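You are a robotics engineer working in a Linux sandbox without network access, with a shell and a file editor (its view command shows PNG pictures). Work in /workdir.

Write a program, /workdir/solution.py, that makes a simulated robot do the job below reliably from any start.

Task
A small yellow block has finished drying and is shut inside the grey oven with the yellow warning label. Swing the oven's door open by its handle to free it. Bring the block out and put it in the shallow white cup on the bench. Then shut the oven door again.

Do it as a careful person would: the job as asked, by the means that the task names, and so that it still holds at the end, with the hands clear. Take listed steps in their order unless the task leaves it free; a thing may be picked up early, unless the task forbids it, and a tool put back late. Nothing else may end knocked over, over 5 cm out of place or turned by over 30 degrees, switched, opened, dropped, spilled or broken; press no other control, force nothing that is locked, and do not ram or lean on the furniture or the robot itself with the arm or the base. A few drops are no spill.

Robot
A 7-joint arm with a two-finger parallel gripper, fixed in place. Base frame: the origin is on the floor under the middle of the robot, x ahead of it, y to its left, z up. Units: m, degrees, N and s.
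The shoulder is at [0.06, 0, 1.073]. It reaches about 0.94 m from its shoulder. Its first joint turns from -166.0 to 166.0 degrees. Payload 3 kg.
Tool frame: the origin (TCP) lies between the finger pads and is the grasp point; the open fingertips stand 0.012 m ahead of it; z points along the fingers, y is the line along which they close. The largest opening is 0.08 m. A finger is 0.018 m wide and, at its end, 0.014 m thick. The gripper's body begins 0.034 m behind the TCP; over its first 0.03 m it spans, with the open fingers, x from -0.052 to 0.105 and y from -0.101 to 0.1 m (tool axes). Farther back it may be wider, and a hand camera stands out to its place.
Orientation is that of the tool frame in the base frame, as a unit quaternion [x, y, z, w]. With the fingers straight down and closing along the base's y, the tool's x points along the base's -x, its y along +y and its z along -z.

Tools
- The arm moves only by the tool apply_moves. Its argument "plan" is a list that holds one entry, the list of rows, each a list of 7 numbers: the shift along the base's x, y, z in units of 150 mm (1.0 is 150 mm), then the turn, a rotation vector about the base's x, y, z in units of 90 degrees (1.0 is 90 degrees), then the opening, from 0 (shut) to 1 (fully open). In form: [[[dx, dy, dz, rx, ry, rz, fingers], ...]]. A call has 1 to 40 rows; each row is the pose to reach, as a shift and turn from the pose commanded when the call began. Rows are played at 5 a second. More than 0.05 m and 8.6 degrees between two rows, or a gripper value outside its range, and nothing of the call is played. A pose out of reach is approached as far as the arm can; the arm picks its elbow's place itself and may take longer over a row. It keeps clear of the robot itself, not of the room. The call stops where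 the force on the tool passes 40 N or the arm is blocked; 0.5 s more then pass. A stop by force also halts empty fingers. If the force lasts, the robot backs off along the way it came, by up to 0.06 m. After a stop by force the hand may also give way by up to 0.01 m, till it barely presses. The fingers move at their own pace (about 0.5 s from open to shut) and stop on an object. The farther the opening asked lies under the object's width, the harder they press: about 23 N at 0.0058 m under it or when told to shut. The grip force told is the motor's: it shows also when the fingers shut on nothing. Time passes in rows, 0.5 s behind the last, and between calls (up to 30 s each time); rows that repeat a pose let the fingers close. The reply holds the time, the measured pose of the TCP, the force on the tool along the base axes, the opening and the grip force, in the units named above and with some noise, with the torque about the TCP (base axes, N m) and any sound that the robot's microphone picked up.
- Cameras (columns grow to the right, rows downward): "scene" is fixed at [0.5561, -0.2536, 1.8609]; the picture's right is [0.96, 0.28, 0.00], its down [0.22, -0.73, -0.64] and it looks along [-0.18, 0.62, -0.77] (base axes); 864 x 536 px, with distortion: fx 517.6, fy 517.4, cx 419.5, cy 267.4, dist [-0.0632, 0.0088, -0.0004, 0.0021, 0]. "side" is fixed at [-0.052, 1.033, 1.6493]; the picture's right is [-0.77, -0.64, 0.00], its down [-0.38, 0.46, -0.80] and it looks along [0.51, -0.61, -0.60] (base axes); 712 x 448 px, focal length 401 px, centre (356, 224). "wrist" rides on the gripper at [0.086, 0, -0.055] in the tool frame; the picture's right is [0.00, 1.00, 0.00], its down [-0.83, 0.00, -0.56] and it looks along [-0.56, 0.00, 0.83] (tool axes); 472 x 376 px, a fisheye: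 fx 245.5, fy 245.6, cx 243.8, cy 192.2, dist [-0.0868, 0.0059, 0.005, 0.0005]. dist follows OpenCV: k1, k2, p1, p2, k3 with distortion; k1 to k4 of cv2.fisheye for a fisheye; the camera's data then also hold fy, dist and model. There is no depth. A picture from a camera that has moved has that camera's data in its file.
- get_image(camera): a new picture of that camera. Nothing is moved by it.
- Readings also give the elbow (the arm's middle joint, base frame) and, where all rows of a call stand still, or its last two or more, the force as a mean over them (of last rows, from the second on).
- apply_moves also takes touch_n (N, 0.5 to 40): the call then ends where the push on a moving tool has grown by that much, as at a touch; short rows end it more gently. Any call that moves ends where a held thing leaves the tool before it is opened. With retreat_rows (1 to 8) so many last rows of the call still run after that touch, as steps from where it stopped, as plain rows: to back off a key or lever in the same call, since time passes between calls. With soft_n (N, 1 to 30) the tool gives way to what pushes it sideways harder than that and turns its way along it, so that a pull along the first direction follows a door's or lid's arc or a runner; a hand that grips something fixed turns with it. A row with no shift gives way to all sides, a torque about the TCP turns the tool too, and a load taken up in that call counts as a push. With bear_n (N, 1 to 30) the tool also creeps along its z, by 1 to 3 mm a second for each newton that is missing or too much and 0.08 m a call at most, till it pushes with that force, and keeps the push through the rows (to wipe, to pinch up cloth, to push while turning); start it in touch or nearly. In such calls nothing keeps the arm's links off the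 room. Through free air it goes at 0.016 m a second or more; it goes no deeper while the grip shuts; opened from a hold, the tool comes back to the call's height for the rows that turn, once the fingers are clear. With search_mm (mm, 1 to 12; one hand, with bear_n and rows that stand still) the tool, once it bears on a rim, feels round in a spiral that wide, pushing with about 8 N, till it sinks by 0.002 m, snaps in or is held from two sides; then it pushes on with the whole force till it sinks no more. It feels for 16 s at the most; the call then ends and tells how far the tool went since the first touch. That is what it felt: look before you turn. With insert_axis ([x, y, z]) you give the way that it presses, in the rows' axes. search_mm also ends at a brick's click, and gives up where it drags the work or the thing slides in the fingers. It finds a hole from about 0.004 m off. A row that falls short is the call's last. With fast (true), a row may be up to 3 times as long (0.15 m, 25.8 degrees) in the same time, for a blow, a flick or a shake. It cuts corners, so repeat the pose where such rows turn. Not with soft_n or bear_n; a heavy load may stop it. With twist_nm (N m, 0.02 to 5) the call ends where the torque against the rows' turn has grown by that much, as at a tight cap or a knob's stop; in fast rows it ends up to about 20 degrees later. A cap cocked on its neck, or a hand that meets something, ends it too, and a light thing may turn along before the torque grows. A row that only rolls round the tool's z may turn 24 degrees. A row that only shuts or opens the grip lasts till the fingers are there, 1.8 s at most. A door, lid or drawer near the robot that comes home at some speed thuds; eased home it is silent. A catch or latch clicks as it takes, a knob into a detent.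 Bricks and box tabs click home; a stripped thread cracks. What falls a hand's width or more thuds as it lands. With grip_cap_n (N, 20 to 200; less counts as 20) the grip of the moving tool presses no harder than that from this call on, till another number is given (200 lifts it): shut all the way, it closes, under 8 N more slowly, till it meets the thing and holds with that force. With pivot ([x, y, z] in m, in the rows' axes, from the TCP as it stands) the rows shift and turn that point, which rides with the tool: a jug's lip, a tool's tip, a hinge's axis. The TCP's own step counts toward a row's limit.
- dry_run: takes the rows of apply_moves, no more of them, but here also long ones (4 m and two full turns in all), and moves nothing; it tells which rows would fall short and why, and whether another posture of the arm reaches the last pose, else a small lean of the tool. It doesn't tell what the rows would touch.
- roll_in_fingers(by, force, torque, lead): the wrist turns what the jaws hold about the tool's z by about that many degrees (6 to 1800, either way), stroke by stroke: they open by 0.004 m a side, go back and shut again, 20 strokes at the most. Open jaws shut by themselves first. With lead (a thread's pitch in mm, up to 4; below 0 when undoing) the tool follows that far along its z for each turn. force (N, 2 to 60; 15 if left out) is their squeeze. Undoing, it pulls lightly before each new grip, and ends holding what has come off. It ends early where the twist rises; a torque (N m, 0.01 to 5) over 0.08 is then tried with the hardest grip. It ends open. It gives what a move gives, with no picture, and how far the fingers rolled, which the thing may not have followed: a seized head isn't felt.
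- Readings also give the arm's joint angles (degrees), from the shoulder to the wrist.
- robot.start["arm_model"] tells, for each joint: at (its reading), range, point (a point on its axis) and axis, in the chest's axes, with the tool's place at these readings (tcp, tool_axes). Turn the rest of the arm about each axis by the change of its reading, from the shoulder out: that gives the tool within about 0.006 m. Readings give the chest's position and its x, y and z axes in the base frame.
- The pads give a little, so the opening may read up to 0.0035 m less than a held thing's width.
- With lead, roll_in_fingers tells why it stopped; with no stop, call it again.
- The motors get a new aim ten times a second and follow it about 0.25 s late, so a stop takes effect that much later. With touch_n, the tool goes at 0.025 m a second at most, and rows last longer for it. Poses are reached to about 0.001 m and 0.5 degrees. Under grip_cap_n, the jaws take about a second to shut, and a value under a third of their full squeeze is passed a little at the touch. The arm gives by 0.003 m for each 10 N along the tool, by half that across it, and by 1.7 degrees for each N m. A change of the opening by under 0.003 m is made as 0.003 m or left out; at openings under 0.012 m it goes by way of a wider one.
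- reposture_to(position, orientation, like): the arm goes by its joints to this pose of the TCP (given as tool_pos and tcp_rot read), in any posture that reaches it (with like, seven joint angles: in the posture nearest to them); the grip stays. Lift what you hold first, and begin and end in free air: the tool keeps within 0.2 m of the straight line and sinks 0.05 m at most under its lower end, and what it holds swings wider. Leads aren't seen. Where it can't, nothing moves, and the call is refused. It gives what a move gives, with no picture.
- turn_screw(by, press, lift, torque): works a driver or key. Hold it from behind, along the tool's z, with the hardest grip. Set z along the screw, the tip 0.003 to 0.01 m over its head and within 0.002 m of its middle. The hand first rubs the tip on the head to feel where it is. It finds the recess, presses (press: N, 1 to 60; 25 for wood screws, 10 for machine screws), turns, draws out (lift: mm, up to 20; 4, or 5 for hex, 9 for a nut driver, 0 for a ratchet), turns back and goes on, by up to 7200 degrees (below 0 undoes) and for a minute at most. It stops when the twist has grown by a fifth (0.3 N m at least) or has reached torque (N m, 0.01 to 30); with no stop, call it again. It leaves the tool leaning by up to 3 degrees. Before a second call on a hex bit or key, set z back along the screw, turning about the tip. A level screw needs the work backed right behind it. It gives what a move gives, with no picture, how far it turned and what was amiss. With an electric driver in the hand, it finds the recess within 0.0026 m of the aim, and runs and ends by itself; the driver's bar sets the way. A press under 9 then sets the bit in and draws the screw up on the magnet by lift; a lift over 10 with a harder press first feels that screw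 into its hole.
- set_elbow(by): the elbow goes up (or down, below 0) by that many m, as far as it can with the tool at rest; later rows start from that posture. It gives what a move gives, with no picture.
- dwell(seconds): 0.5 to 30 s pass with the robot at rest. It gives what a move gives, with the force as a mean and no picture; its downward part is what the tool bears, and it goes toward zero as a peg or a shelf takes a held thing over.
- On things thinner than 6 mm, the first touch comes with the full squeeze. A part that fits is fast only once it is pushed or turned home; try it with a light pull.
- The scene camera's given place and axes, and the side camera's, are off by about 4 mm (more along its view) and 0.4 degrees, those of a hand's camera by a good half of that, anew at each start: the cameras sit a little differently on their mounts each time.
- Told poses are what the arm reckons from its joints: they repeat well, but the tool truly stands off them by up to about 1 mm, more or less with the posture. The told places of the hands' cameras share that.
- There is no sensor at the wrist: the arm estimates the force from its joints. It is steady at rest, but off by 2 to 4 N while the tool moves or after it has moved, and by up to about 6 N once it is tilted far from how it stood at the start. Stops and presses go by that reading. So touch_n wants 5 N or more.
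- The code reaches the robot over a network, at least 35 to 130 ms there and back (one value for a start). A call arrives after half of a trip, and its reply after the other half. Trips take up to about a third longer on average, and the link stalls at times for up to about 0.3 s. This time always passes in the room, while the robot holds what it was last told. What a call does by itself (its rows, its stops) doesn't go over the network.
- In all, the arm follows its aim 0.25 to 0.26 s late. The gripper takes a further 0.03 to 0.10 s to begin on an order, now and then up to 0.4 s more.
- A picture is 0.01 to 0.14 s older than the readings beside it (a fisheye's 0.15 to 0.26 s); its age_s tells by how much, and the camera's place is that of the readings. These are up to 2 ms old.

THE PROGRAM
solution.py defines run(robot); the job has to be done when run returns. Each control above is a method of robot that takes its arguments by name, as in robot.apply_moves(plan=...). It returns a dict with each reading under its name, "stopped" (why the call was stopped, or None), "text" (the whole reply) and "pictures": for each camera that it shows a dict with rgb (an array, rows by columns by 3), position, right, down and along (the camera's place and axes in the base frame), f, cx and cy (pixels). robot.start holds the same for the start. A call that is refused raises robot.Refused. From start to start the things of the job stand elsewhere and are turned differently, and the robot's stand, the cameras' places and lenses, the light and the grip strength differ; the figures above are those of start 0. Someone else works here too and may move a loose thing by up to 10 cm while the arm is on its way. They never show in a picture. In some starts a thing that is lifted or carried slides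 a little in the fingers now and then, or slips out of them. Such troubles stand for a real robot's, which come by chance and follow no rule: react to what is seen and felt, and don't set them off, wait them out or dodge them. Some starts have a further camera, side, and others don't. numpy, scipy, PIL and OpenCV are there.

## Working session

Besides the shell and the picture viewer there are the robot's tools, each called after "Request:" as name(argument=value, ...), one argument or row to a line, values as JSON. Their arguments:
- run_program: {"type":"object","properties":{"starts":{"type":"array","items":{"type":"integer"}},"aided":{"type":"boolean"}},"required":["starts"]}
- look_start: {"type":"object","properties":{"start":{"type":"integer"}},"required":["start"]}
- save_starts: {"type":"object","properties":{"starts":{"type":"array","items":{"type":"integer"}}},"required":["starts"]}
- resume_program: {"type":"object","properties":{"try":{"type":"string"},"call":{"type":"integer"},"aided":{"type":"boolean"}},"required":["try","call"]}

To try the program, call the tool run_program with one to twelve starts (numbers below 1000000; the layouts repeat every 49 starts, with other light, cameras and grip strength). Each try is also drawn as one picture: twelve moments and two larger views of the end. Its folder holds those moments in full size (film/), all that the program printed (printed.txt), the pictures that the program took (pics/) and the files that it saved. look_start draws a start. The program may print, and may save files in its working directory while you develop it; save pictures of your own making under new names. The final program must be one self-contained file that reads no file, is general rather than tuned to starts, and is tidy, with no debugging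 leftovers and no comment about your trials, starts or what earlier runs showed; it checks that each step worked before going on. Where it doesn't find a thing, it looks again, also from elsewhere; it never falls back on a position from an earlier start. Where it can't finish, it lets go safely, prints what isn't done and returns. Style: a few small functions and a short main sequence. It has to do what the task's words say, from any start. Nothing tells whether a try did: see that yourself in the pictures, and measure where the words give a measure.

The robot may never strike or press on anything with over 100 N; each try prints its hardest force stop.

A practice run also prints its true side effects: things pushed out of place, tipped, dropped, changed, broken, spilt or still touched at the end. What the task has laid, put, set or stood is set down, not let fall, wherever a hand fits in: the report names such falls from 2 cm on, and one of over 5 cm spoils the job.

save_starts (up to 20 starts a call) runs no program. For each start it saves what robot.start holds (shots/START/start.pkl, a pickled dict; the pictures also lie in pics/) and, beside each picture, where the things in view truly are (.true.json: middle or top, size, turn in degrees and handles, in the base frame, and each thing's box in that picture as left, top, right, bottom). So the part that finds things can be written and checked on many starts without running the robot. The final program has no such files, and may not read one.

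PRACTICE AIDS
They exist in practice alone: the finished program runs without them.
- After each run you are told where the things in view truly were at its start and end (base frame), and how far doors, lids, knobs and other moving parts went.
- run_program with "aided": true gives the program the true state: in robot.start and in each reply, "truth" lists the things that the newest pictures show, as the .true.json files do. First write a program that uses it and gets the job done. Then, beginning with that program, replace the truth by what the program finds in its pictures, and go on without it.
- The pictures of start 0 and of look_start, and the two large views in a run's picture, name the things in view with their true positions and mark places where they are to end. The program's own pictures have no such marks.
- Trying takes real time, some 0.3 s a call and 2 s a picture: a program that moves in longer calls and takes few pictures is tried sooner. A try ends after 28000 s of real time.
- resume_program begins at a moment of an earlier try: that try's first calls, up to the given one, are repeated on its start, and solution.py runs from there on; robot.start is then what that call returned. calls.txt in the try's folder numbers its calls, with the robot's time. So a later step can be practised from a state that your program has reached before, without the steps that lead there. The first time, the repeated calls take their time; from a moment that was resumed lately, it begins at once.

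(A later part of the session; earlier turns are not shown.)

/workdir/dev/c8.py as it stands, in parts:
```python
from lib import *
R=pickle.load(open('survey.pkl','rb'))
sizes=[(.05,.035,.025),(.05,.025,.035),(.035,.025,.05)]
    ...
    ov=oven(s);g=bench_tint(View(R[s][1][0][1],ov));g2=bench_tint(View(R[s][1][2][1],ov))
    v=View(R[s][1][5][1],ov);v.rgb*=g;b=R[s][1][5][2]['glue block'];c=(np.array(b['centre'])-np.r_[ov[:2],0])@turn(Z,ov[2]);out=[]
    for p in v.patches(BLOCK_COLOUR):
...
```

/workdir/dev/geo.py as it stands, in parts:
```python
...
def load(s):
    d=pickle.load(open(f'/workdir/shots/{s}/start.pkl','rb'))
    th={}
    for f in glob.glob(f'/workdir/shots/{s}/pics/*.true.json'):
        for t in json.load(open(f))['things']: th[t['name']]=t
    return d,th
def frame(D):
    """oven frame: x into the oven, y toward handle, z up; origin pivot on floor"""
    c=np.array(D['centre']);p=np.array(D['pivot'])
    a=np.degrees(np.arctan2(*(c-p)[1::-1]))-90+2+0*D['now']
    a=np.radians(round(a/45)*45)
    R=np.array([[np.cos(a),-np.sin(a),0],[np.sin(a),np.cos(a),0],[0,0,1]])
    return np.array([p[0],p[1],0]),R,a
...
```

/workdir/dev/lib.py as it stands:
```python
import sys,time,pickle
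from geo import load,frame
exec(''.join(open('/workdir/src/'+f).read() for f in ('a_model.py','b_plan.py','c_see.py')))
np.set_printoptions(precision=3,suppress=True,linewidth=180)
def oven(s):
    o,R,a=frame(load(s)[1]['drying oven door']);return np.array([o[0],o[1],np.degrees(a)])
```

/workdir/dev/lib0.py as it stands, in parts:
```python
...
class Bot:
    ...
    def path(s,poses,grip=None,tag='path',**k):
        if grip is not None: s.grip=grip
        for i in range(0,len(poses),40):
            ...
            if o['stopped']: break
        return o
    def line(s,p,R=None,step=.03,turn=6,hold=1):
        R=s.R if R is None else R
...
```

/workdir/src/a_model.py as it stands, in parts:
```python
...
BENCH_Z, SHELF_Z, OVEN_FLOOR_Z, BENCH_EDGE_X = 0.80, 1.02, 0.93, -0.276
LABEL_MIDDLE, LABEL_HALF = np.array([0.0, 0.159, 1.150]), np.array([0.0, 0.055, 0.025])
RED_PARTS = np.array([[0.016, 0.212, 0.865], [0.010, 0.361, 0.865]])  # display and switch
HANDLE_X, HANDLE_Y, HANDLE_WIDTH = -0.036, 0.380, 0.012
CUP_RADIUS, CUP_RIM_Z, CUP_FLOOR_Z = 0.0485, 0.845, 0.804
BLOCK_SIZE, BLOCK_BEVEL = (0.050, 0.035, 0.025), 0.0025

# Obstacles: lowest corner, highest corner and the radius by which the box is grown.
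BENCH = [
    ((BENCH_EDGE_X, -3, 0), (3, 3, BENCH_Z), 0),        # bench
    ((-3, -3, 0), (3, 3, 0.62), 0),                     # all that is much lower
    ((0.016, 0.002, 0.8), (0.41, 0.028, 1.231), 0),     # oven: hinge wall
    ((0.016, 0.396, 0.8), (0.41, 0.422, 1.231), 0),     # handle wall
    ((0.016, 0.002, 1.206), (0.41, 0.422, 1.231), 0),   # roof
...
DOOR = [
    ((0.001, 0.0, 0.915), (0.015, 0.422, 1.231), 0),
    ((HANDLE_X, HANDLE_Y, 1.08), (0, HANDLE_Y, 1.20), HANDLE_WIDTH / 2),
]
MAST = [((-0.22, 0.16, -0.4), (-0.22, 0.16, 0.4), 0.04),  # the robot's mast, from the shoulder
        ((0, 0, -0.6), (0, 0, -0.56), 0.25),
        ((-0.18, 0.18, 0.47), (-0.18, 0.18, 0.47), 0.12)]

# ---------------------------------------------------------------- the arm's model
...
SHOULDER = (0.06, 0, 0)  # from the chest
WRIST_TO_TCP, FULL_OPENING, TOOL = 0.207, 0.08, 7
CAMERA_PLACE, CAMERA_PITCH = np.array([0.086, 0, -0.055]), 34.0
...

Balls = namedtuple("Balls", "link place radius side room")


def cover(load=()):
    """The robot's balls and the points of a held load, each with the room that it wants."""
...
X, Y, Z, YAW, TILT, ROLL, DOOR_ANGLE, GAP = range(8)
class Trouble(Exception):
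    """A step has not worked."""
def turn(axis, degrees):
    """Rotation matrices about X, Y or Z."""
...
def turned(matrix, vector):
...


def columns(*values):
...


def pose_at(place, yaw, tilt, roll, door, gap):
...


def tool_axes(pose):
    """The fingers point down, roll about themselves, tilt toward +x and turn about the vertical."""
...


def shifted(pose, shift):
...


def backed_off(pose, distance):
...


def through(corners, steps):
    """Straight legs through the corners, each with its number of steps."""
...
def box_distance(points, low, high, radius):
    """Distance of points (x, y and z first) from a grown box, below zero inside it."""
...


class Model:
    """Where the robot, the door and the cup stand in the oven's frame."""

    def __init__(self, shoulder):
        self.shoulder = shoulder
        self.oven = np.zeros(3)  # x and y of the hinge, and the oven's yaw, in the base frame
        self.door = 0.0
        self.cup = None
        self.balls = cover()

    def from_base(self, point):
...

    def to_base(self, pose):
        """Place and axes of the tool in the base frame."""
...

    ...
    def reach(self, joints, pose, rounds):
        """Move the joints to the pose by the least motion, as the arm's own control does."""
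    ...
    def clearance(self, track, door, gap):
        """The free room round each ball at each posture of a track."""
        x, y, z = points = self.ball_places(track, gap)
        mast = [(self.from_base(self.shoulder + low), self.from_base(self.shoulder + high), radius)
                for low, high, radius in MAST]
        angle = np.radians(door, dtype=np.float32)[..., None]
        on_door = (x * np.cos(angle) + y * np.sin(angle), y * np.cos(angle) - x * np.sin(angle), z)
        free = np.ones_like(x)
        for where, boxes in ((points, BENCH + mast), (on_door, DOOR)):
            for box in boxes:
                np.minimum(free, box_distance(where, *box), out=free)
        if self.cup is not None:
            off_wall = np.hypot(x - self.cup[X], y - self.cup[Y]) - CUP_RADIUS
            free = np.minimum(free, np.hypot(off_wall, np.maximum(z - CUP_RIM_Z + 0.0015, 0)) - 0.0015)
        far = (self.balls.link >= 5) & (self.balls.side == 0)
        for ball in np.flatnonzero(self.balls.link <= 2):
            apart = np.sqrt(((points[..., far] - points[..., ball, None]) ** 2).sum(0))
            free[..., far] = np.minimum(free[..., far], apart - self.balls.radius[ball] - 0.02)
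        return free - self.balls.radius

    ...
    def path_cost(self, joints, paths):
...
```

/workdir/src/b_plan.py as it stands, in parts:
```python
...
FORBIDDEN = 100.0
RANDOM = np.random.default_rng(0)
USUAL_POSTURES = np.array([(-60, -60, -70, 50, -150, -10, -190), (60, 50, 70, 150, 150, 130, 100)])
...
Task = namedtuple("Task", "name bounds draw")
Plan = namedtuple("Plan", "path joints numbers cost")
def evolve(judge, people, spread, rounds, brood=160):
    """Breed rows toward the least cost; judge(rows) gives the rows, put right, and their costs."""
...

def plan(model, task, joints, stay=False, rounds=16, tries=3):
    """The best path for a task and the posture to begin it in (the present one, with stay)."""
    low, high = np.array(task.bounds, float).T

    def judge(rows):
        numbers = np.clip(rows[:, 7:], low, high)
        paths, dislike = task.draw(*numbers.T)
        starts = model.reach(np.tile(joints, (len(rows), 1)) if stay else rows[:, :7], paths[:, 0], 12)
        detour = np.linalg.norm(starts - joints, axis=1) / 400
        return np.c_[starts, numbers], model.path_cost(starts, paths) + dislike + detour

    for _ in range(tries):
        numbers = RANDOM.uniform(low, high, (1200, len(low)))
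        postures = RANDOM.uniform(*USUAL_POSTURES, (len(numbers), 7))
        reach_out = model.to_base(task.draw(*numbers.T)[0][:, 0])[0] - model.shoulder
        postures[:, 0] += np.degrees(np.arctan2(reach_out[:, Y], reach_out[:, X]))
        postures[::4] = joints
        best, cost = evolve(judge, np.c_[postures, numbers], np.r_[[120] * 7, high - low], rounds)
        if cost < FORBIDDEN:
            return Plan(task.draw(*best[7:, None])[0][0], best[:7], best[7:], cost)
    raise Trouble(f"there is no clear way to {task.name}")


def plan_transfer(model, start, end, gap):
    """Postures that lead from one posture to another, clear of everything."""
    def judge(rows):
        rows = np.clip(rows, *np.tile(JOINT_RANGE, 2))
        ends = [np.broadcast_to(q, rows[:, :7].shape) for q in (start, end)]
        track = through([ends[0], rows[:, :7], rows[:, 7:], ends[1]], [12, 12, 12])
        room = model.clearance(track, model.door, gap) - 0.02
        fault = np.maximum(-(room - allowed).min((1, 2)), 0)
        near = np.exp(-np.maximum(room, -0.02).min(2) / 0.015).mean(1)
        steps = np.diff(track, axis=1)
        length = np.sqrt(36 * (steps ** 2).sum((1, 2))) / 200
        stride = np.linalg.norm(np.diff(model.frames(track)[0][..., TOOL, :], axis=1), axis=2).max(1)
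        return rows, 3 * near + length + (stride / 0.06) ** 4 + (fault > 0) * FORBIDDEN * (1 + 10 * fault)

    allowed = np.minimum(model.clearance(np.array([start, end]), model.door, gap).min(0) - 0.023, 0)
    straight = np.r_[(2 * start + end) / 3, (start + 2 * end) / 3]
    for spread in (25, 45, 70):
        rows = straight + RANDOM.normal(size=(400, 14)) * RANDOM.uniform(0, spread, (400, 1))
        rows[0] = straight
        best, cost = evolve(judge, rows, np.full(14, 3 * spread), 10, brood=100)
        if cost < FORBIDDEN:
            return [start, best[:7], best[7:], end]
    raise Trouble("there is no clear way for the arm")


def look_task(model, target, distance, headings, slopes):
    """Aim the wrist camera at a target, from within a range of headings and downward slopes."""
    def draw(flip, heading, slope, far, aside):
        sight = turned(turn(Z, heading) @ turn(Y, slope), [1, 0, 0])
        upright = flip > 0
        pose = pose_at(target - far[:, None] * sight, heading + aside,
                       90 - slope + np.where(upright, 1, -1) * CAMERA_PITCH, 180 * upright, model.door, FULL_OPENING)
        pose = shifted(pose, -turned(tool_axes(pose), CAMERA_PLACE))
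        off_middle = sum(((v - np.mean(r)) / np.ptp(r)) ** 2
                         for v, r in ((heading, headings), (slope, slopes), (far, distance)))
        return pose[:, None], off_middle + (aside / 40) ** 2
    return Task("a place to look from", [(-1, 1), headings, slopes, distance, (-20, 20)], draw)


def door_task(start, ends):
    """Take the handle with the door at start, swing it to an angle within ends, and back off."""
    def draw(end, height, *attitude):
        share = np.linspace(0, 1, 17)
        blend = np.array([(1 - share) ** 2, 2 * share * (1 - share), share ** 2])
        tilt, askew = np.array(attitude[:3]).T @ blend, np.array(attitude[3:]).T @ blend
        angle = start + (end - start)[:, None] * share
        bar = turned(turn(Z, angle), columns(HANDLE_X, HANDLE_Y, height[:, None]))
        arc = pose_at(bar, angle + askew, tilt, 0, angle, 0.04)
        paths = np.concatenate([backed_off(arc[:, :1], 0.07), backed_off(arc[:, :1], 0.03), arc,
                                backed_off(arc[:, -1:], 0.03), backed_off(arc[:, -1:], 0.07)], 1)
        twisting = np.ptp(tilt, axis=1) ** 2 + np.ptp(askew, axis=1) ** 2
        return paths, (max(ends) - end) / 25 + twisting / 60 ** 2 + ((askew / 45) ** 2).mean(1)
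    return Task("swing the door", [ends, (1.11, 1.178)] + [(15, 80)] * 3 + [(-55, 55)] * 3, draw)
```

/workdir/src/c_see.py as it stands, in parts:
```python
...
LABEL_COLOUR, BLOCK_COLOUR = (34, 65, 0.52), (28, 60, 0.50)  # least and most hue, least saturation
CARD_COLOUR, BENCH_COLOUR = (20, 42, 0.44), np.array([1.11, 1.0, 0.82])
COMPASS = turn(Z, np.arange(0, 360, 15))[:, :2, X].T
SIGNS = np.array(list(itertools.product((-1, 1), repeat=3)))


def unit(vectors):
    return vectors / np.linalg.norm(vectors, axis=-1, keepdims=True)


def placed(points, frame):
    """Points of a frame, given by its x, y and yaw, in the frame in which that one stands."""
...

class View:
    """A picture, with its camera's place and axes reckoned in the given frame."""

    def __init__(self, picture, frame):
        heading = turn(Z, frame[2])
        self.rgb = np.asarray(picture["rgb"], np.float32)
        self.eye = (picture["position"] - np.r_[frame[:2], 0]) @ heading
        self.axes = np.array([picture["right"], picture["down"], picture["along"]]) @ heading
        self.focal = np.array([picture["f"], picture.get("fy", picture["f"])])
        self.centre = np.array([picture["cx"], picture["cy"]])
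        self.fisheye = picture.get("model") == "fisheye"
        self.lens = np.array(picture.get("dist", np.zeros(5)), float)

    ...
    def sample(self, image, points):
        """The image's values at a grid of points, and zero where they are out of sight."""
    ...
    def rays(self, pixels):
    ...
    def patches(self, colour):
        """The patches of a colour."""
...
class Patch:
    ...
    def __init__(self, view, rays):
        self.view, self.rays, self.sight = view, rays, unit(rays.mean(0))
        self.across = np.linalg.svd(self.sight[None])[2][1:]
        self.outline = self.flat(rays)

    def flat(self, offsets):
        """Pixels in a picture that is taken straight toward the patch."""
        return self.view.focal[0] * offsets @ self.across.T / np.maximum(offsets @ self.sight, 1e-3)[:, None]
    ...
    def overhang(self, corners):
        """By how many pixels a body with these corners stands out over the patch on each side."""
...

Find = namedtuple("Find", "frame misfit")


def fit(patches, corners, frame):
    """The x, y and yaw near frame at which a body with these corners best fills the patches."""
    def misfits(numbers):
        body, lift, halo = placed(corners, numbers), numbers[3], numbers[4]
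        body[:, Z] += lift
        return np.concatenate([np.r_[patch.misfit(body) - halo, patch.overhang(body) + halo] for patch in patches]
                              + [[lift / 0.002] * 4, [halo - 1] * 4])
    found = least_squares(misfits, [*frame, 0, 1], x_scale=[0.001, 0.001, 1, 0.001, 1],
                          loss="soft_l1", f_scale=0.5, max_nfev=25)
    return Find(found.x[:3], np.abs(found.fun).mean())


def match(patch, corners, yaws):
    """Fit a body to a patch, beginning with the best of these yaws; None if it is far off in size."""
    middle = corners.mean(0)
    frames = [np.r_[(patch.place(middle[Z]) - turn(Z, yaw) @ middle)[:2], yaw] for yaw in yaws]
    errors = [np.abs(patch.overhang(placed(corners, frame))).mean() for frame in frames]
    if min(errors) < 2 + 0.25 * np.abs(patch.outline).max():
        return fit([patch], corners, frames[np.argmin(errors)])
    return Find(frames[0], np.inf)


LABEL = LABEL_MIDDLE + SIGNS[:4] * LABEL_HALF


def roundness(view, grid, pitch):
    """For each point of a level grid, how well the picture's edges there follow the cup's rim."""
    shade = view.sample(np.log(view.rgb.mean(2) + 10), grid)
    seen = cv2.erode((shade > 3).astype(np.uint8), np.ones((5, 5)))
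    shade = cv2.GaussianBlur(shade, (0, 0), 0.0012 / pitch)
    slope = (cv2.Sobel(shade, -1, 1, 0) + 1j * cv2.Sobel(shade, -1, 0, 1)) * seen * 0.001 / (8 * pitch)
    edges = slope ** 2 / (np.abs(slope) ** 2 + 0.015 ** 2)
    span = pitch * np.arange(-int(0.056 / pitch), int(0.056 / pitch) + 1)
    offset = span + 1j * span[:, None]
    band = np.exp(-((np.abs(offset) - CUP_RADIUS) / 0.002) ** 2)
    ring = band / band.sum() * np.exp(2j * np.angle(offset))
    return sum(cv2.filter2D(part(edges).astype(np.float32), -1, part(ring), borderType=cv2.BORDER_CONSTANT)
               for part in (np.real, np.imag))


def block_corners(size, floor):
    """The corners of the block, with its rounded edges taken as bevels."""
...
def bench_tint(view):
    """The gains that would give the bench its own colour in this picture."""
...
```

View /workdir/dev/t.png

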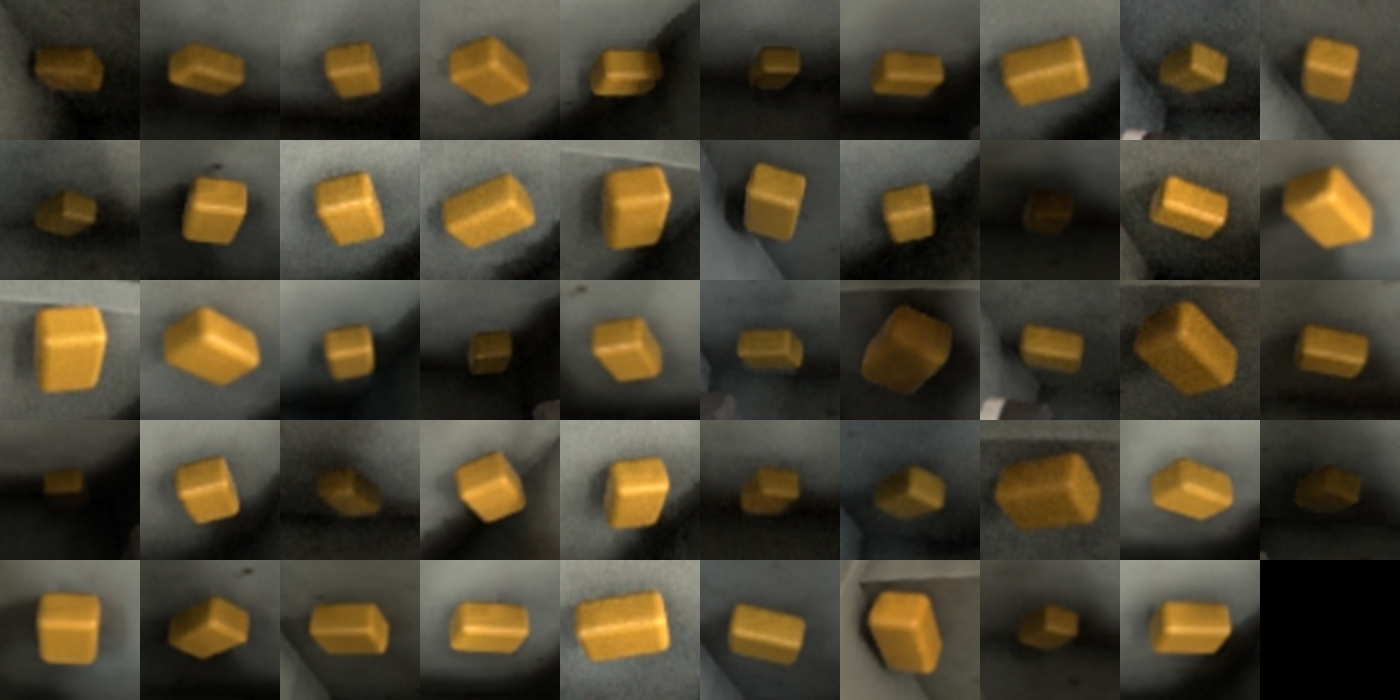

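```bash
cd /workdir/dev; cat > c9.py <<'E'
import sys,time,pickle
from geo import load,frame
src=''.join(open('/workdir/src/'+f).read() for f in ('a_model.py','b_plan.py','c_see.py'))
exec(src)
np.set_printoptions(precision=2,suppress=True,linewidth=180)
from lib import oven
R=pickle.load(open('survey.pkl','rb'));P={};PL={}
for s in R:
    ov=oven(s);g=bench_tint(View(R[s][1][0][1],ov))
    v=View(R[s][1][5][1],ov);v.rgb*=g;b=R[s][1][5][2]['glue block'];c=(np.array(b['centre'])-np.r_[ov[:2],0])@turn(Z,ov[2])
    P[s]=(max(v.patches(BLOCK_COLOUR),key=lambda p:p.sight@unit(c-v.eye)),c,b['yaw']-ov[2])
    PL[s]=[]
    for i in (0,1):
        v=View(R[s][1][i][1],ov);v.rgb*=g;PL[s].append(max(v.patches(LABEL_COLOUR),key=lambda p:p.sight@unit(LABEL_MIDDLE-p.view.eye)))
for ls,bev in ((.002,.0025),(.0002,.0025),(.00005,.0025),(.002,.0015),(.0002,.0015),(.00005,.0015),(.0002,.0035)):
    exec(src.replace('lift / 0.002','lift / %g'%ls).replace('0.025), 0.0025','0.025), %g'%bev))
    E=[]
    for s,(p,c,y) in P.items():
        f=match(p,block_corners(BLOCK_SIZE,SHELF_Z),range(0,180,10));E.append([*(f.frame[:2]-c[:2])*1000,(f.frame[2]-y+90)%180-90,f.misfit])
    E=np.array(E);print(ls,bev,E.mean(0),E.std(0),np.abs(E).max(0),(abs(E[:,2])>20).sum())
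    if bev==.0025:
        E=[]
        for s,ps in PL.items():
            x,m=fit(ps,LABEL,[0,0,0]);E.append([*(placed(np.array([HANDLE_X,HANDLE_Y,0]),x)-[HANDLE_X,HANDLE_Y,0])[:2]*1000,*x*[1000,1000,1],m])
        E=np.array(E);print('   label',E.mean(0),E.std(0),np.abs(E).max(0))
E
python3 c9.py
```

```text
0.002 0.0025 [ 2.528  0.364 -1.025  0.465] [4.616 2.941 9.037 0.147] [12.698  7.727 58.593  0.965] 1
   label [ 1.524  0.05  -0.971 -0.172 -0.376  0.523] [1.547 1.425 1.225 1.505 0.314 0.292] [5.127 2.876 3.386 2.85  1.145 1.598]
0.0002 0.0025 [ 1.695  0.29  -1.009  0.465] [4.758 2.859 8.989 0.147] [12.47   7.394 58.198  0.964] 1
   label [ 1.465  0.053 -1.01  -0.167 -0.373  0.552] [1.503 1.437 1.186 1.513 0.31  0.297] [5.185 2.952 3.517 2.858 1.104 1.627]
5e-05 0.0025 [ 1.689  0.29  -1.01   0.464] [4.759 2.858 8.989 0.147] [12.468  7.391 58.198  0.964] 1
   label [ 1.255  0.044 -1.131 -0.169 -0.36   0.621] [1.421 1.514 1.338 1.553 0.298 0.313] [5.095 3.251 3.848 2.937 1.011 1.633]
0.002 0.0015 [2.583 0.378 0.163 0.524] [ 4.612  2.942 12.012  0.2  ] [12.937  7.728 58.895  1.41 ] 2
0.0002 0.0015 [1.812 0.312 0.169 0.523] [ 4.739  2.851 11.725  0.201] [12.589  7.404 57.722  1.412] 2
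5e-05 0.0015 [1.807 0.312 0.169 0.523] [ 4.74   2.85  11.725  0.201] [12.585  7.401 57.722  1.412] 2
0.0002 0.0035 [1.57  0.256 0.063 0.416] [4.782 2.851 3.464 0.129] [12.393  7.347 16.004  0.882] 0
```

```bash
cd /workdir; cp -r src dev/src_old; cat runs/019_start37/printed.txt | cut -c1-220; cat runs/016_start13/printed.txt | cut -c1-220; ls runs/019_start37/pics | grep png | tr '\n' ' '; cat runs/009_start6/printed.txt; cat runs/009_start6/calls.txt | cut -c1-300
```

```text
[0.231 0.244 1.032] -17.0
[22.4444 -0.2387] 1.9426143955837107 [-53.062   62.5478  31.8974  65.1622 -20.9943  39.9788 -27.1977]
-0.0019270857892699782
[ 0.7 -2.2 -1.5]
[-0.25  -0.32   0.802] -90.0
[1.] 0.39962231638230933 [-99.1133  58.0058  39.3365 114.5276 112.3235  54.7612 -90.5843]
0.0037 [ 0.5 -6.5 -4.6]
[ -6.7203  72.722  159.603    0.0023  -0.0005   1.    ] 2.074765331456681 [ -13.0634    7.9261   27.4473  121.8284 -133.9805   29.8831  -59.5756]
0.0037
[0.0013 0.0001 0.0003] (array([0.231, 0.244, 1.032]), np.float64(-17.0), 0)
[-0.0004  0.0002 -0.0012] [ 0.7 -6.4  0. ] None (array([0.231, 0.244, 1.032]), np.float64(-17.0), 0)
[ 0.0001 -0.0001 -0.0036] [ 1.3 -5.7  0.4] None (array([0.197, 0.244, 1.032]), np.float64(-17.0), 0)
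[-0.0006 -0.0005 -0.0045] [ 0.4 -6.5 -3.7] None (array([0.167, 0.245, 1.032]), np.float64(-16.0), 0)
[-0.0001 -0.0001 -0.0028] [ 0.9 -5.7 -1.9] None (array([0.167, 0.245, 1.032]), np.float64(-16.0), 0)
[ 0.2 -7.1 -3.1] (array([0.167, 0.245, 1.032]), np.float64(-16.0), 0)
[0.191 0.307 1.032] 81.0
[-17.1264  71.204  171.159    0.08    -0.0049   0.0011   0.651 ] 2.9930922687391277 [ 58.9247  58.2773 -74.8757  95.9023 -48.0756 -10.8998 -85.4165]
[ 0.0003 -0.0004  0.0005] [  22.8   67.   -34.    42.5  -36.5   17.5 -115.8] [-1.1  0.1  0.3]
(array([0.191, 0.307, 1.032]), np.float64(81.0))
touch stopped in row 6: the force on the tool changed by as much as was asked; the commanded pose now lies on the row's line, as far along as the tool got [-0.0006  0.0009  0.0012] [-2.   0.5  0.8]
[0.0001 0.     0.0016] [-2.2  1.3  2.1] None (array([0.192, 0.306, 1.032]), np.float64(81.0))
[ 0.0004 -0.0004  0.001 ] [ 0.5 -0.5  2.2] None (array([0.164, 0.293, 1.032]), np.float64(81.0))
[ 0.0005 -0.0007  0.0009] [-0.7 -0.2  3.7] None (array([0.137, 0.28 , 1.032]), np.float64(81.0))
[ 0.0008 -0.0002  0.0005] [ 0.1 -1.4  3. ] None (array([0.11 , 0.269, 1.032]), np.float64(81.0))
[-0.1 -1.6 -2.6] (array([0.11 , 0.269, 1.032]), np.float64(81.0))
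041_wrist.png 042_scene.png 043_wrist.png 053_wrist.png 059_wrist.png 069_wrist.png 072_wrist.png 075_wrist.png 088_wrist.png 089_scene.png 090_side.png 092_wrist.png 094_wrist.png 097_wrist.png 099_wrist.png 101_wrist.png 103_wrist.png REFUSED 1 reposture_to it found no way there; nothing moved
Traceback (most recent call last):
  File "solution.py", line 483, in run
    visit(arm, look_task(m, LABEL_MIDDLE, (0.2, 0.3), (-50, -20), (20, 50))); arm.picture('wrist')
    ~~~~~^^^^^^^^^^^^^^^^^^^^^^^^^^^^^^^^^^^^^^^^^^^^^^^^^^^^^^^^^^^^^^^^^^^
  File "solution.py", line 464, in visit
    arm.transfer(p.joints)
    ~~~~~~~~~~~~^^^^^^^^^^
  File "solution.py", line 429, in transfer
    self.note(self.robot.reposture_to(
              ~~~~~~~~~~~~~~~~~~~~~~~^
  File "solution.py", line 451, in f
    try: o = getattr(s.r, name)(**k)
             ~~~~~~~~~~~~~~~~~~^^^^^
Refused: it found no way there; nothing movedcat: runs/009_start6/calls.txt: No such file or directory
```

```bash
cd /workdir; python3 - <<'E'
s=open('src/a_model.py').read()
def rep(a,b):
    global s
    assert a in s,a
    s=s.replace(a,b)
rep('''BLOCK_SIZE, BLOCK_BEVEL = (0.050, 0.035, 0.025), 0.0025
''','''BLOCK_SIZES = [(0.050, 0.035, 0.025), (0.050, 0.025, 0.035), (0.035, 0.025, 0.050)]  # as it may lie
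BLOCK_BEVEL = 0.0035
CARD_SIDE, CARD_THICKNESS = 0.13, 0.004  # the cardboard samples that lie on the bench
''')
rep('''MAST = [((-0.22, 0.16, -0.4), (-0.22, 0.16, 0.4), 0.04),  # the robot's mast, from the shoulder
        ((0, 0, -0.6), (0, 0, -0.56), 0.25),
        ((-0.18, 0.18, 0.47), (-0.18, 0.18, 0.47), 0.12)]
''','''# The robot's stand, its mast and the mast's head, reckoned from the shoulder.
STAND = ([((0, 0, -0.6), (0, 0, -0.56), 0.25), ((-0.22, 0.16, -0.4), (-0.22, 0.16, 0.42), 0.035)]
         + [((-0.195, y, 0.467), (-0.195, y, 0.467), 0.068) for y in (0.11, 0.16, 0.21)])
''')
rep('''Balls = namedtuple("Balls", "link place radius side room")
''','''Balls = namedtuple("Balls", "link place radius side room")
Block = namedtuple("Block", "middle yaw size floor")
''')
rep('''        self.door = 0.0
        self.cup = None
        self.balls = cover()
''','''        self.bench_boxes, self.door_boxes = [], []
        self.door = 0.0
        self.cup = self.block = None
        self.balls = cover()
''')
rep('''    """Where the robot, the door and the cup stand in the oven's frame."""''','''    """Where the robot, the door, the cup and the block stand in the oven's frame."""''')
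rep('''        mast = [(self.from_base(self.shoulder + low), self.from_base(self.shoulder + high), radius)
                for low, high, radius in MAST]''','''        stand = [(self.from_base(self.shoulder + low), self.from_base(self.shoulder + high), radius)
                 for low, high, radius in STAND]''')
rep('((points, BENCH + mast), (on_door, DOOR))','((points, self.bench_boxes + stand), (on_door, self.door_boxes))')
rep('''            free = np.minimum(free, np.hypot(off_wall, np.maximum(z - CUP_RIM_Z + 0.0015, 0)) - 0.0015)
''','''            free = np.minimum(free, np.hypot(off_wall, np.maximum(z - CUP_RIM_Z + 0.003, 0)) - 0.003)
        if self.block is not None:
            body = (self.balls.side == 0) & (self.balls.radius > 0)
            local = np.moveaxis(points[..., body], 0, -1) - self.block.middle
            local = np.moveaxis(local @ turn(Z, self.block.yaw), -1, 0)
            free[..., body] = np.minimum(
                free[..., body], box_distance(local, -self.block.size / 2, self.block.size / 2, 0))
''')
rep('''class Model:''','''def bench_room(points):
    """How far points on the bench lie from its edge and from all that is fixed to it."""
    x, y = points[..., X], points[..., Y]
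    return np.min([x - BENCH_EDGE_X] + [box_distance((x, y, BENCH_Z + 0.03 + 0 * x), *box)
                                        for box in BENCH[2:]], axis=0)


class Model:''')
open('src/a_model.py','w').write(s)

s=open('src/b_plan.py').read()
rep('''        stride = np.linalg.norm(np.diff(model.frames(track)[0][..., TOOL, :], axis=1), axis=2).max(1)
        return rows, 3 * near + length + (stride / 0.06) ** 4 + (fault > 0) * FORBIDDEN * (1 + 10 * fault)
''','''        tcp = model.frames(track)[0][..., TOOL, :]
        stride = np.linalg.norm(np.diff(tcp, axis=1), axis=2).max(1)
        over_floor = loaded * np.maximum(BENCH_EDGE_X + 0.12 - tcp[..., X], 0).mean(1) / 0.03
        return rows, (3 * near + length + (stride / 0.06) ** 4 + over_floor
                      + (fault > 0) * FORBIDDEN * (1 + 10 * fault))
''')
rep('''    allowed = np.minimum(''','''    loaded = (model.balls.radius == 0).any()
    allowed = np.minimum(''')
rep('for spread in (25, 45, 70):','for spread in (25, 45, 70, 70, 90):')
i=s.index('def look_task');j=s.index('def door_task')
s=s[:i]+'''def look_task(model, target, distances, headings, slopes):
    """Aim the wrist camera at a target, from within ranges of distance, heading and downward slope."""
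    def draw(flip, distance, heading, slope, pitch, aside):
        sight = turned(turn(Z, heading) @ turn(Y, slope), [1, 0, 0])
        upright = flip > 0
        pose = pose_at(target - distance[:, None] * sight, heading + aside,
                       90 - slope + np.where(upright, pitch, -pitch), 180 * upright, model.door, FULL_OPENING)
        pose = shifted(pose, -turned(tool_axes(pose), CAMERA_PLACE))
        dislike = (2 * (distance - distances[0]) / np.ptp(distances) + (aside / 40) ** 2
                   + ((pitch - CAMERA_PITCH) / 50) ** 2
                   + sum(((v - np.mean(r)) / np.ptp(r)) ** 2 for v, r in ((heading, headings), (slope, slopes))))
        return pose[:, None], dislike
    return Task("a place to look from", [(-1, 1), distances, headings, slopes, (8, 40), (-20, 20)], draw)


'''+s[j:]
s=s.rstrip('\n')+'''


def pick_task(model, block):
    """Come from outside, stand ready, straddle the block, lift it a little and go out again."""
    def draw(side, tilt, roll, rise, height):
        side = np.round(side)
        across = np.where(side % 2, block.size[X], block.size[Y])
        yaw = block.yaw + 90 * side
        grip = pose_at(block.middle + columns(0, 0, block.size[Z] / 2 - height), yaw, tilt, 180 * np.round(roll),
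                       model.door, np.minimum(across + 0.034, FULL_OPENING))
        way = turned(turn(Z, yaw) @ turn(Y, rise), [-1, 0, 0])
        outside = shifted(grip, 0.11 * way)
        paths = through([outside, shifted(grip, 0.055 * way), grip, shifted(grip, [0, 0, 0.01]), outside], [1, 2, 1, 3])
        return paths, 1.5 * (side % 2) + (tilt / 40) ** 2 + ((height - 0.006) / 0.006) ** 2 + (90 - rise) / 90
    return Task("take the block", [(-2.5, 2.5), (0, 60), (-0.49, 1.49), (8, 90), (0.002, 0.012)], draw)


def put_task(model, grip, load, places, floor):
    """Lower a load that was taken in the pose grip till it is just over the floor, within places."""
    def draw(x, y, yaw, lean):
        pose = pose_at(np.zeros(3), yaw, grip[TILT] + lean, grip[ROLL], model.door, grip[GAP])
        points = load @ tool_axes(pose).swapaxes(1, 2)
        spot = columns(x, y, floor + 0.003)
        pose = shifted(pose, spot - np.c_[points.mean(1)[:, :2], points[..., Z].min(1)])
        dislike = (lean / 8) ** 2
        if floor == BENCH_Z:
            room = np.minimum(bench_room(spot), np.hypot(*(spot - model.cup).T[:2]) - CUP_RADIUS)
            dislike = dislike + (np.maximum(0.14 - room, 0) / 0.04) ** 2
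        return through([shifted(pose, [0, 0, 0.1]), pose], [5]), dislike
    return Task("set the block down", [*places, (-180, 180), (-15, 15)], draw)


def fingertip(pose):
    """From the TCP to the lowest point of the fingertips; of a level edge, to its middle."""
    axes = tool_axes(pose)
    sides = np.sign(np.round(-axes[..., Z, :2], 9))
    return turned(axes, columns(0.009 * sides[..., X], (pose[..., GAP] / 2 + 0.014) * sides[..., Y], 0.012))


def card_tip(pose):
    """From the TCP to the far, lower corner of the card in the fingers."""
    return turned(tool_axes(pose), held_card(CARD_SIDE, 0))


def held_card(ahead, up):
    """A point of the card, which is pinched askew near one corner, in the tool's frame."""
    return turned(turn(Y, CARD_SKEW), columns(up - 0.011, 0, ahead - 0.005))


def stroke_task(model, block, tip, tilts, gaps):
    """Bring a tip over the block, lower it onto the block and draw it toward the oven's mouth."""
    way = np.array([0.065, np.clip(block.middle[Y], 0.17, 0.25), block.middle[Z]]) - block.middle
    way[X] = min(way[X], 0)

    def draw(yaw, tilt, roll, gap, along, across, share):
        pose = pose_at(np.zeros(3), yaw, tilt, roll, model.door, gap)
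        offset = turned(turn(Z, block.yaw), columns(along, across, 0) * block.size + [0, 0, block.size[Z] / 2])
        press = shifted(pose, block.middle + offset - tip(pose))
        end = shifted(press, share[:, None] * way)
        over_press, over_end = shifted(press, [0, 0, 0.006]), shifted(end, [0, 0, 0.006])
        outside = shifted(over_end, columns(-0.03 - over_end[:, X] - tip(pose)[:, X], 0, 0))
        dislike = (3 * (1 - share) + (np.minimum(offset[:, X] - 0.003, 0) / 0.009) ** 2
                   + (along / 0.35) ** 2 + (across / 0.3) ** 2)
        return through([outside, over_end, over_press, press, end], [3, 3, 1, 3]), dislike
    bounds = [(-45, 45), tilts, (150, 210), gaps, (-0.3, 0.3), (-0.25, 0.25), (0.3, 1)]
    return Task("draw the block forward", bounds, draw)


def slide_task(model, card, way):
    """Feel for the top of a card, go behind it and push it along with the fingertips."""
    heading = unit(way)
    depth = (placed(CARD, [0, 0, card[2]]) @ heading).max()
    top = np.r_[card[:2], BENCH_Z + CARD_THICKNESS]
    behind, ahead = top - (depth + 0.015) * heading, top - depth * heading + way
    up = np.array([0, 0, 0.01])
    spots = [top + 7 * up, top + 0.4 * up, top + up, behind + up, behind, ahead, ahead - 0.005 * heading + 7 * up]

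    def draw(tilt, roll):
        yaw = np.degrees(np.arctan2(-way[Y], -way[X]))
        pose = pose_at(np.zeros(3), yaw, tilt, 180 * np.round(roll), model.door, 0.06)
        return np.stack([shifted(pose, spot - fingertip(pose)) for spot in spots], 1), (tilt / 30) ** 2
    return Task("slide the card", [(3, 25), (-0.49, 1.49)], draw)


def pinch_task(model, card):
    """Pinch a card that stands out over the bench's edge, with the hand level, and lift it."""
    def draw(side):
        side = np.where(side > 0, 1, -1)
        pose = pose_at(np.zeros(3), card[2] - side * CARD_SKEW, 90, 90 * side, model.door, 0.03)
        middle = np.r_[card[:2], BENCH_Z + CARD_THICKNESS / 2]
        pose = shifted(pose, middle - turned(tool_axes(pose), held_card(CARD_SIDE / 2, CARD_SIDE / 2)))
        return through([backed_off(pose, 0.06), pose, shifted(pose, [0, 0, 0.06])], [2, 1]), 0.0 * side
    return Task("take the card", [(-1, 1)], draw)


'''
rep('''RANDOM = np''','''CARD_SKEW = 12.0
RANDOM = np''')
open('src/b_plan.py','w').write(s)

s=open('src/c_see.py').read()
i=s.index('Find = namedtuple')
s=s[:i]+'''def fit(patches, corners, frame):
    """The x, y and yaw near frame at which a body best fills the patches, and the misfit left."""
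    def misfits(numbers):
        body, halo = placed(corners, numbers), numbers[3]
        return np.concatenate([np.r_[patch.misfit(body) - halo, patch.overhang(body) + halo] for patch in patches]
                              + [[halo - 1] * 4])
    found = least_squares(misfits, [*frame, 1], x_scale=[0.001, 0.001, 1, 1], loss="soft_l1", f_scale=0.5, max_nfev=25)
    return found.x[:3], np.abs(found.fun).mean() / np.mean([patch.tolerance for patch in patches])


def match(patch, corners, yaws):
    """Fit a body to a patch, beginning with the best of these yaws. A good misfit is below 1."""
    middle = corners.mean(0)
    frames = [np.r_[(patch.place(middle[Z]) - turn(Z, yaw) @ middle)[:2], yaw] for yaw in yaws]
    errors = [np.abs(patch.overhang(placed(corners, frame))).mean() for frame in frames]
    if min(errors) > 5 * patch.tolerance:
        return frames[0], np.inf
    return fit([patch], corners, frames[np.argmin(errors)])


def block_corners(size, floor):
    """The corners of the block, with its rounded edges taken as bevels."""
    halves = np.array(size) / 2 - BLOCK_BEVEL * (1 - np.eye(3))
    return (SIGNS[:, None] * halves).reshape(-1, 3) + [0, 0, floor + size[Z] / 2]


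def bench_tint(view):
    """The gains that would give the bench its own colour in this picture."""
    strip = columns(*np.meshgrid(np.linspace(-0.25, -0.05, 20), np.linspace(0, 0.6, 60)), BENCH_Z)
    colours = view.sample(view.rgb, strip).reshape(-1, 3)
    colours = colours[colours[:, 1] > 30]
    return BENCH_COLOUR / np.median(colours / colours[:, 1:2], axis=0) if len(colours) > 50 else 1.0


def spot_oven(views):
    """The oven's frame, from a yellow label that has the red display and switch below it."""
    around = columns(0, *np.mgrid[-0.02:0.021:0.005, -0.02:0.021:0.005]).reshape(-1, 3)
    found = []
    for view in views:
        redness = (view.rgb[..., 0] - view.rgb[..., 1:].max(2)) / (view.rgb[..., 0] + 10)
        for patch in view.patches(LABEL_COLOUR):
            x, y, _ = patch.place(LABEL_MIDDLE[Z])
            if 0.3 < np.hypot(x, y) < 1.4:
                frame, misfit = match(patch, LABEL, np.degrees(np.arctan2(y, x)) + np.arange(-60, 61, 10))
                red = view.sample(redness, placed(RED_PARTS[:, None] + around, frame)).max(1)
                if misfit < 0.6 and red.min() > 0.5:
                    found.append((misfit - red.min(), frame))
    return min(found, key=lambda find: find[0])[1] if found else None


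def spot_door(view):
    """The door's angle and the patch of its label, or None."""
    angles = np.arange(-6, 115, 0.2)
    found = []
    for patch in view.patches(LABEL_COLOUR):
        errors = [np.abs(patch.overhang(placed(LABEL, [0, 0, angle]))).mean() for angle in angles]
        if min(errors) < 0.5 * patch.radius and patch.radius > 20:
            found.append((min(errors), angles[np.argmin(errors)], patch))
    return min(found, key=lambda find: find[0])[1:] if found else None


def roundness(view, grid, pitch):
    """For each point of a level grid, how well the picture's edges round it follow the cup's rim."""
    shade = view.sample(np.log(view.rgb.mean(2) + 10), grid)
    seen = cv2.erode((shade > 3).astype(np.uint8), np.ones((5, 5)))
    shade = cv2.GaussianBlur(shade, (0, 0), 0.0012 / pitch)
    slope = (cv2.Sobel(shade, -1, 1, 0) + 1j * cv2.Sobel(shade, -1, 0, 1)) * seen / (8 * pitch)
    edges = slope ** 2 / (np.abs(slope) ** 2 + 15 ** 2)
    span = pitch * np.arange(-int(0.056 / pitch), int(0.056 / pitch) + 1)
    offset = span + 1j * span[:, None]
    band = np.exp(-((np.abs(offset) - CUP_RADIUS) / 0.002) ** 2)
    ring = band / band.sum() * np.exp(2j * np.angle(offset))
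    return sum(cv2.filter2D(part(edges).astype(np.float32), -1, part(ring), borderType=cv2.BORDER_CONSTANT)
               for part in (np.real, np.imag))


def spot_cup(view, middle, reach):
    """The middle of the cup's rim, if it is seen on the bench within reach of a place."""
    pitch = 0.001 if reach < 0.2 else 0.002
    span = np.arange(-reach - 0.06, reach + 0.06, pitch)
    grid = columns(*np.meshgrid(middle[X] + span[np.abs(span) < 0.4], middle[Y] + span), CUP_RIM_Z)
    score = roundness(view, grid, pitch) * (bench_room(grid) > 0.025)
    return grid.reshape(-1, 3)[score.argmax()] if score.max() > 0.58 else None


def floor_under(patch, cup):
    """The height of the shelf, the cup's floor or the bench, whichever a patch lies on."""
    x, y, _ = patch.place(SHELF_Z + 0.0125)
    if 0.01 < x < 0.42 and 0.02 < y < 0.41 and patch.view.eye[X] < x:
        return SHELF_Z
    place = patch.place(BENCH_Z + 0.0125)
    if np.hypot(*(place - cup)[:2]) < CUP_RADIUS:
        return CUP_FLOOR_Z
    return BENCH_Z if bench_room(place) > -0.01 else None


def spot_block(view, cup):
    found = []
    for patch in view.patches(BLOCK_COLOUR):
        floor = floor_under(patch, cup)
        for rank, size in enumerate(BLOCK_SIZES if floor else []):
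            (x, y, yaw), misfit = match(patch, block_corners(size, floor), range(0, 180, 10))
            if misfit < (2 if floor == CUP_FLOOR_Z else 1):
                block = Block(np.array([x, y, floor + size[Z] / 2]), yaw, np.array(size), floor)
                found.append((misfit + 0.2 * (rank > 0), block))
    return min(found, key=lambda find: find[0])[1] if found else None


def spot_card(view, near):
    """The x, y and yaw of the cardboard sample nearest to a place."""
    found = [match(patch, CARD, range(-45, 45, 10)) for patch in view.patches(CARD_COLOUR)]
    cards = [np.r_[x, y, (yaw + 45) % 90 - 45] for (x, y, yaw), misfit in found
             if misfit < 1 and np.hypot(x - near[X], y - near[Y]) < 0.15]
    return min(cards, key=lambda card: np.hypot(*(card - near)[:2]), default=None)


'''
rep('''        self.outline = self.flat(rays)
''','''        self.outline = self.flat(rays)
        self.radius = np.linalg.norm(self.outline, axis=1).max()
        self.tolerance = 0.7 + 0.04 * self.radius  # in pixels
''')
rep('''        self.view, self.rays, self.sight = view, rays, unit(rays.mean(0))''','''        self.view, self.sight = view, unit(rays.mean(0))''')
rep('''SIGNS = np.array(list(itertools.product((-1, 1), repeat=3)))
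''','''SIGNS = np.array(list(itertools.product((-1, 1), repeat=3)))
LABEL = LABEL_MIDDLE + SIGNS[:4] * LABEL_HALF
CARD = SIGNS[::2] * [CARD_SIDE / 2, CARD_SIDE / 2, 0] + [0, 0, BENCH_Z + CARD_THICKNESS]
''')
rep('''    def __init__(self, picture, frame):
        heading = turn(Z, frame[2])
        self.rgb = np.asarray(picture["rgb"], np.float32)''','''    def __init__(self, picture, frame, tint=1.0):
        heading = turn(Z, frame[2])
        self.rgb = np.asarray(picture["rgb"], np.float32) * np.float32(tint)''')
open('src/c_see.py','w').write(s)
E
cat > src/d_arm.py <<'E'
# ---------------------------------------------------------------- moving

class Arm:
    """The robot, driven by poses in the oven's frame."""

    def __init__(self, robot):
        self.robot = robot
        self.model = Model(np.add(robot.start["chest position"], SHOULDER))
        self.cameras = list(robot.start["pictures"])
        self.tint = 1.0
        self.gap = FULL_OPENING
        self.note(robot.start)

    def note(self, reply):
        self.joints = np.array(reply["joint angles"], float)
        self.width, self.stopped = reply["gripper_width"], reply.get("stopped")
        self.force = reply["ft_force"] @ turn(Z, self.model.oven[2])
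        self.aim = np.array(reply["tool_pos"]), Rotation.from_quat(reply["tcp_rot"])
        self.place = self.model.from_base(self.aim[0])

    def play(self, aims, bearing=False, **options):
        """Play one row for each aim. A hand that bears on something stands off its aim a little."""
        place, axes = self.aim
        rows = [[*(p - place) / 0.15, *(a * axes.inv()).as_rotvec(degrees=True) / 90,
                 self.gap / FULL_OPENING] for p, a in aims]
        self.note(self.robot.apply_moves(plan=[np.array(rows).tolist()], **options))
        if bearing and not self.stopped:
            self.aim = aims[-1]

    def steer(self, places, all_axes, stride, **options):
        """Go through places and axes of the base frame in straight legs; tell whether it ended there."""
        aims = [self.aim]
        for place, axes in zip(places, all_axes):
            last_place, last_axes = aims[-1]
            swing = (Rotation.from_matrix(axes) * last_axes.inv()).as_rotvec()
            count = int(max(np.linalg.norm(place - last_place) / stride, np.linalg.norm(swing) / 0.1)) + 1
            aims += [(last_place + share * (place - last_place), Rotation.from_rotvec(share * swing) * last_axes)
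                     for share in np.arange(1, count + 1) / count]
        for first in range(1, len(aims), 40):
            self.play(aims[first:first + 40], **options)
            if self.stopped:
                return False
        return True

    def go(self, path, stride=0.02, **options):
        if not self.steer(*self.model.to_base(np.atleast_2d(path)), stride, **options):
            raise Trouble(f"the arm was stopped on its way: {self.stopped}")

    def nudge(self, shift, stride=0.01, **options):
        place, axes = self.aim
        return self.steer([place + turn(Z, self.model.oven[2]) @ shift], [axes.as_matrix()], stride, **options)

    def feel(self, shift, force=6):
        """Move gently by a shift till something is touched; tell whether it was."""
        return not self.nudge(shift, 0.002, touch_n=force)

    def back_off(self, distance):
        self.nudge(-distance * self.aim[1].as_matrix()[:, Z] @ turn(Z, self.model.oven[2]))

    def set_gap(self, gap, **options):
        self.gap = gap
        self.play([self.aim] * 3, **options)

    def release(self, gap):
        self.set_gap(gap)
        self.model.balls = cover()

    def step_to(self, posture):
        """Go to a posture close by: by the joints or, if that is refused, in a straight line."""
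        places, axes = self.model.frames(posture)
        place, axes = placed(places[TOOL], self.model.oven), turn(Z, self.model.oven[2]) @ axes[TOOL]
        try:
            self.note(self.robot.reposture_to(position=place.tolist(), like=posture.tolist(),
                                              orientation=Rotation.from_matrix(axes).as_quat().tolist()))
        except self.robot.Refused:
            self.steer([place], [axes], 0.025)
        if self.stopped:
            raise Trouble(f"the arm was stopped on its way: {self.stopped}")

    def transfer(self, joints):
        """Go to a posture through free air, in short steps; plan anew if the arm strays."""
        for _ in range(4):
            corners = plan_transfer(self.model, self.joints, joints, max(self.gap, self.width))
            steps = [int(np.abs(b - a).max() / 35) + 1 for a, b in zip(corners, corners[1:])]
            for posture in through(corners, steps)[1:-1]:
                self.step_to(posture)
                if np.abs(self.joints - posture).max() > 15:
                    break
            else:
                return self.step_to(joints)
        raise Trouble("the arm does not keep to its way")

    def begin(self, task, best=None, **effort):
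        """Bring the arm to the beginning of a task's path, and return that path."""
        for _ in range(3):
            best = best or plan(self.model, task, self.joints, **effort)
            if self.gap > 0 and best.path[0, GAP] != self.gap:
                self.set_gap(max(best.path[0, GAP], 0.0005))
            self.transfer(best.joints)
            joints = self.model.reach(self.joints[None], best.path[:1], 3)
            if self.model.path_cost(joints, best.path[None])[0] < FORBIDDEN:
                return best.path
            best = None
        raise Trouble(f"the arm does not take a posture to {task.name}")

    def view(self, camera="wrist"):
        picture = self.robot.get_image(camera=camera)["pictures"][camera]
        return View(picture, self.model.oven, self.tint if camera == "wrist" else 1.0)

    def look(self, target, distances, headings, slopes):
        """A view of a target from the wrist, if there is a place to take it from."""
        task = look_task(self.model, np.asarray(target), distances, headings, slopes)
        best = try_plan(self.model, task, self.joints, rounds=10, tries=2)
        if best:
            self.begin(task, best)
        return self.view()


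E
python3 - <<'E'
s=open('/workdir/src/b_plan.py').read()
a=s.index('def plan(model');b=s.index('def plan_transfer')
s=s[:a]+'''def plan(model, task, joints, rounds=16, tries=3):
    """The best path for a task and the posture to begin it in, or None if there is none."""
    low, high = np.array(task.bounds, float).T

    def judge(rows):
        numbers = np.clip(rows[:, 7:], low, high)
        paths, dislike = task.draw(*numbers.T)
        starts = model.reach(rows[:, :7], paths[:, 0], 12)
        detour = np.linalg.norm(starts - joints, axis=1) / 400
        return np.c_[starts, numbers], model.path_cost(starts, paths) + dislike + detour

    for _ in range(tries):
        numbers = RANDOM.uniform(low, high, (1200, len(low)))
        postures = RANDOM.uniform(*USUAL_POSTURES, (len(numbers), 7))
        reach_out = model.to_base(task.draw(*numbers.T)[0][:, 0])[0] - model.shoulder
        postures[:, 0] += np.degrees(np.arctan2(reach_out[:, Y], reach_out[:, X]))
        postures[::4] = joints
        best, cost = evolve(judge, np.c_[postures, numbers], np.r_[[120] * 7, high - low], rounds)
        if cost < FORBIDDEN:
            return Plan(task.draw(*best[7:, None])[0][0], best[:7], best[7:], cost)
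    return None


'''+s[b:]
open('/workdir/src/b_plan.py','w').write(s)
s=open('/workdir/src/d_arm.py').read()
s=s.replace('''            best = best or plan(self.model, task, self.joints, **effort)
''','''            best = best or plan(self.model, task, self.joints)
            if best is None:
                raise Trouble(f"there is no clear way to {task.name}")
''').replace('best=None, **effort)','best=None)').replace('try_plan','plan')
open('/workdir/src/d_arm.py','w').write(s)
E
```

```text
(no output)
```

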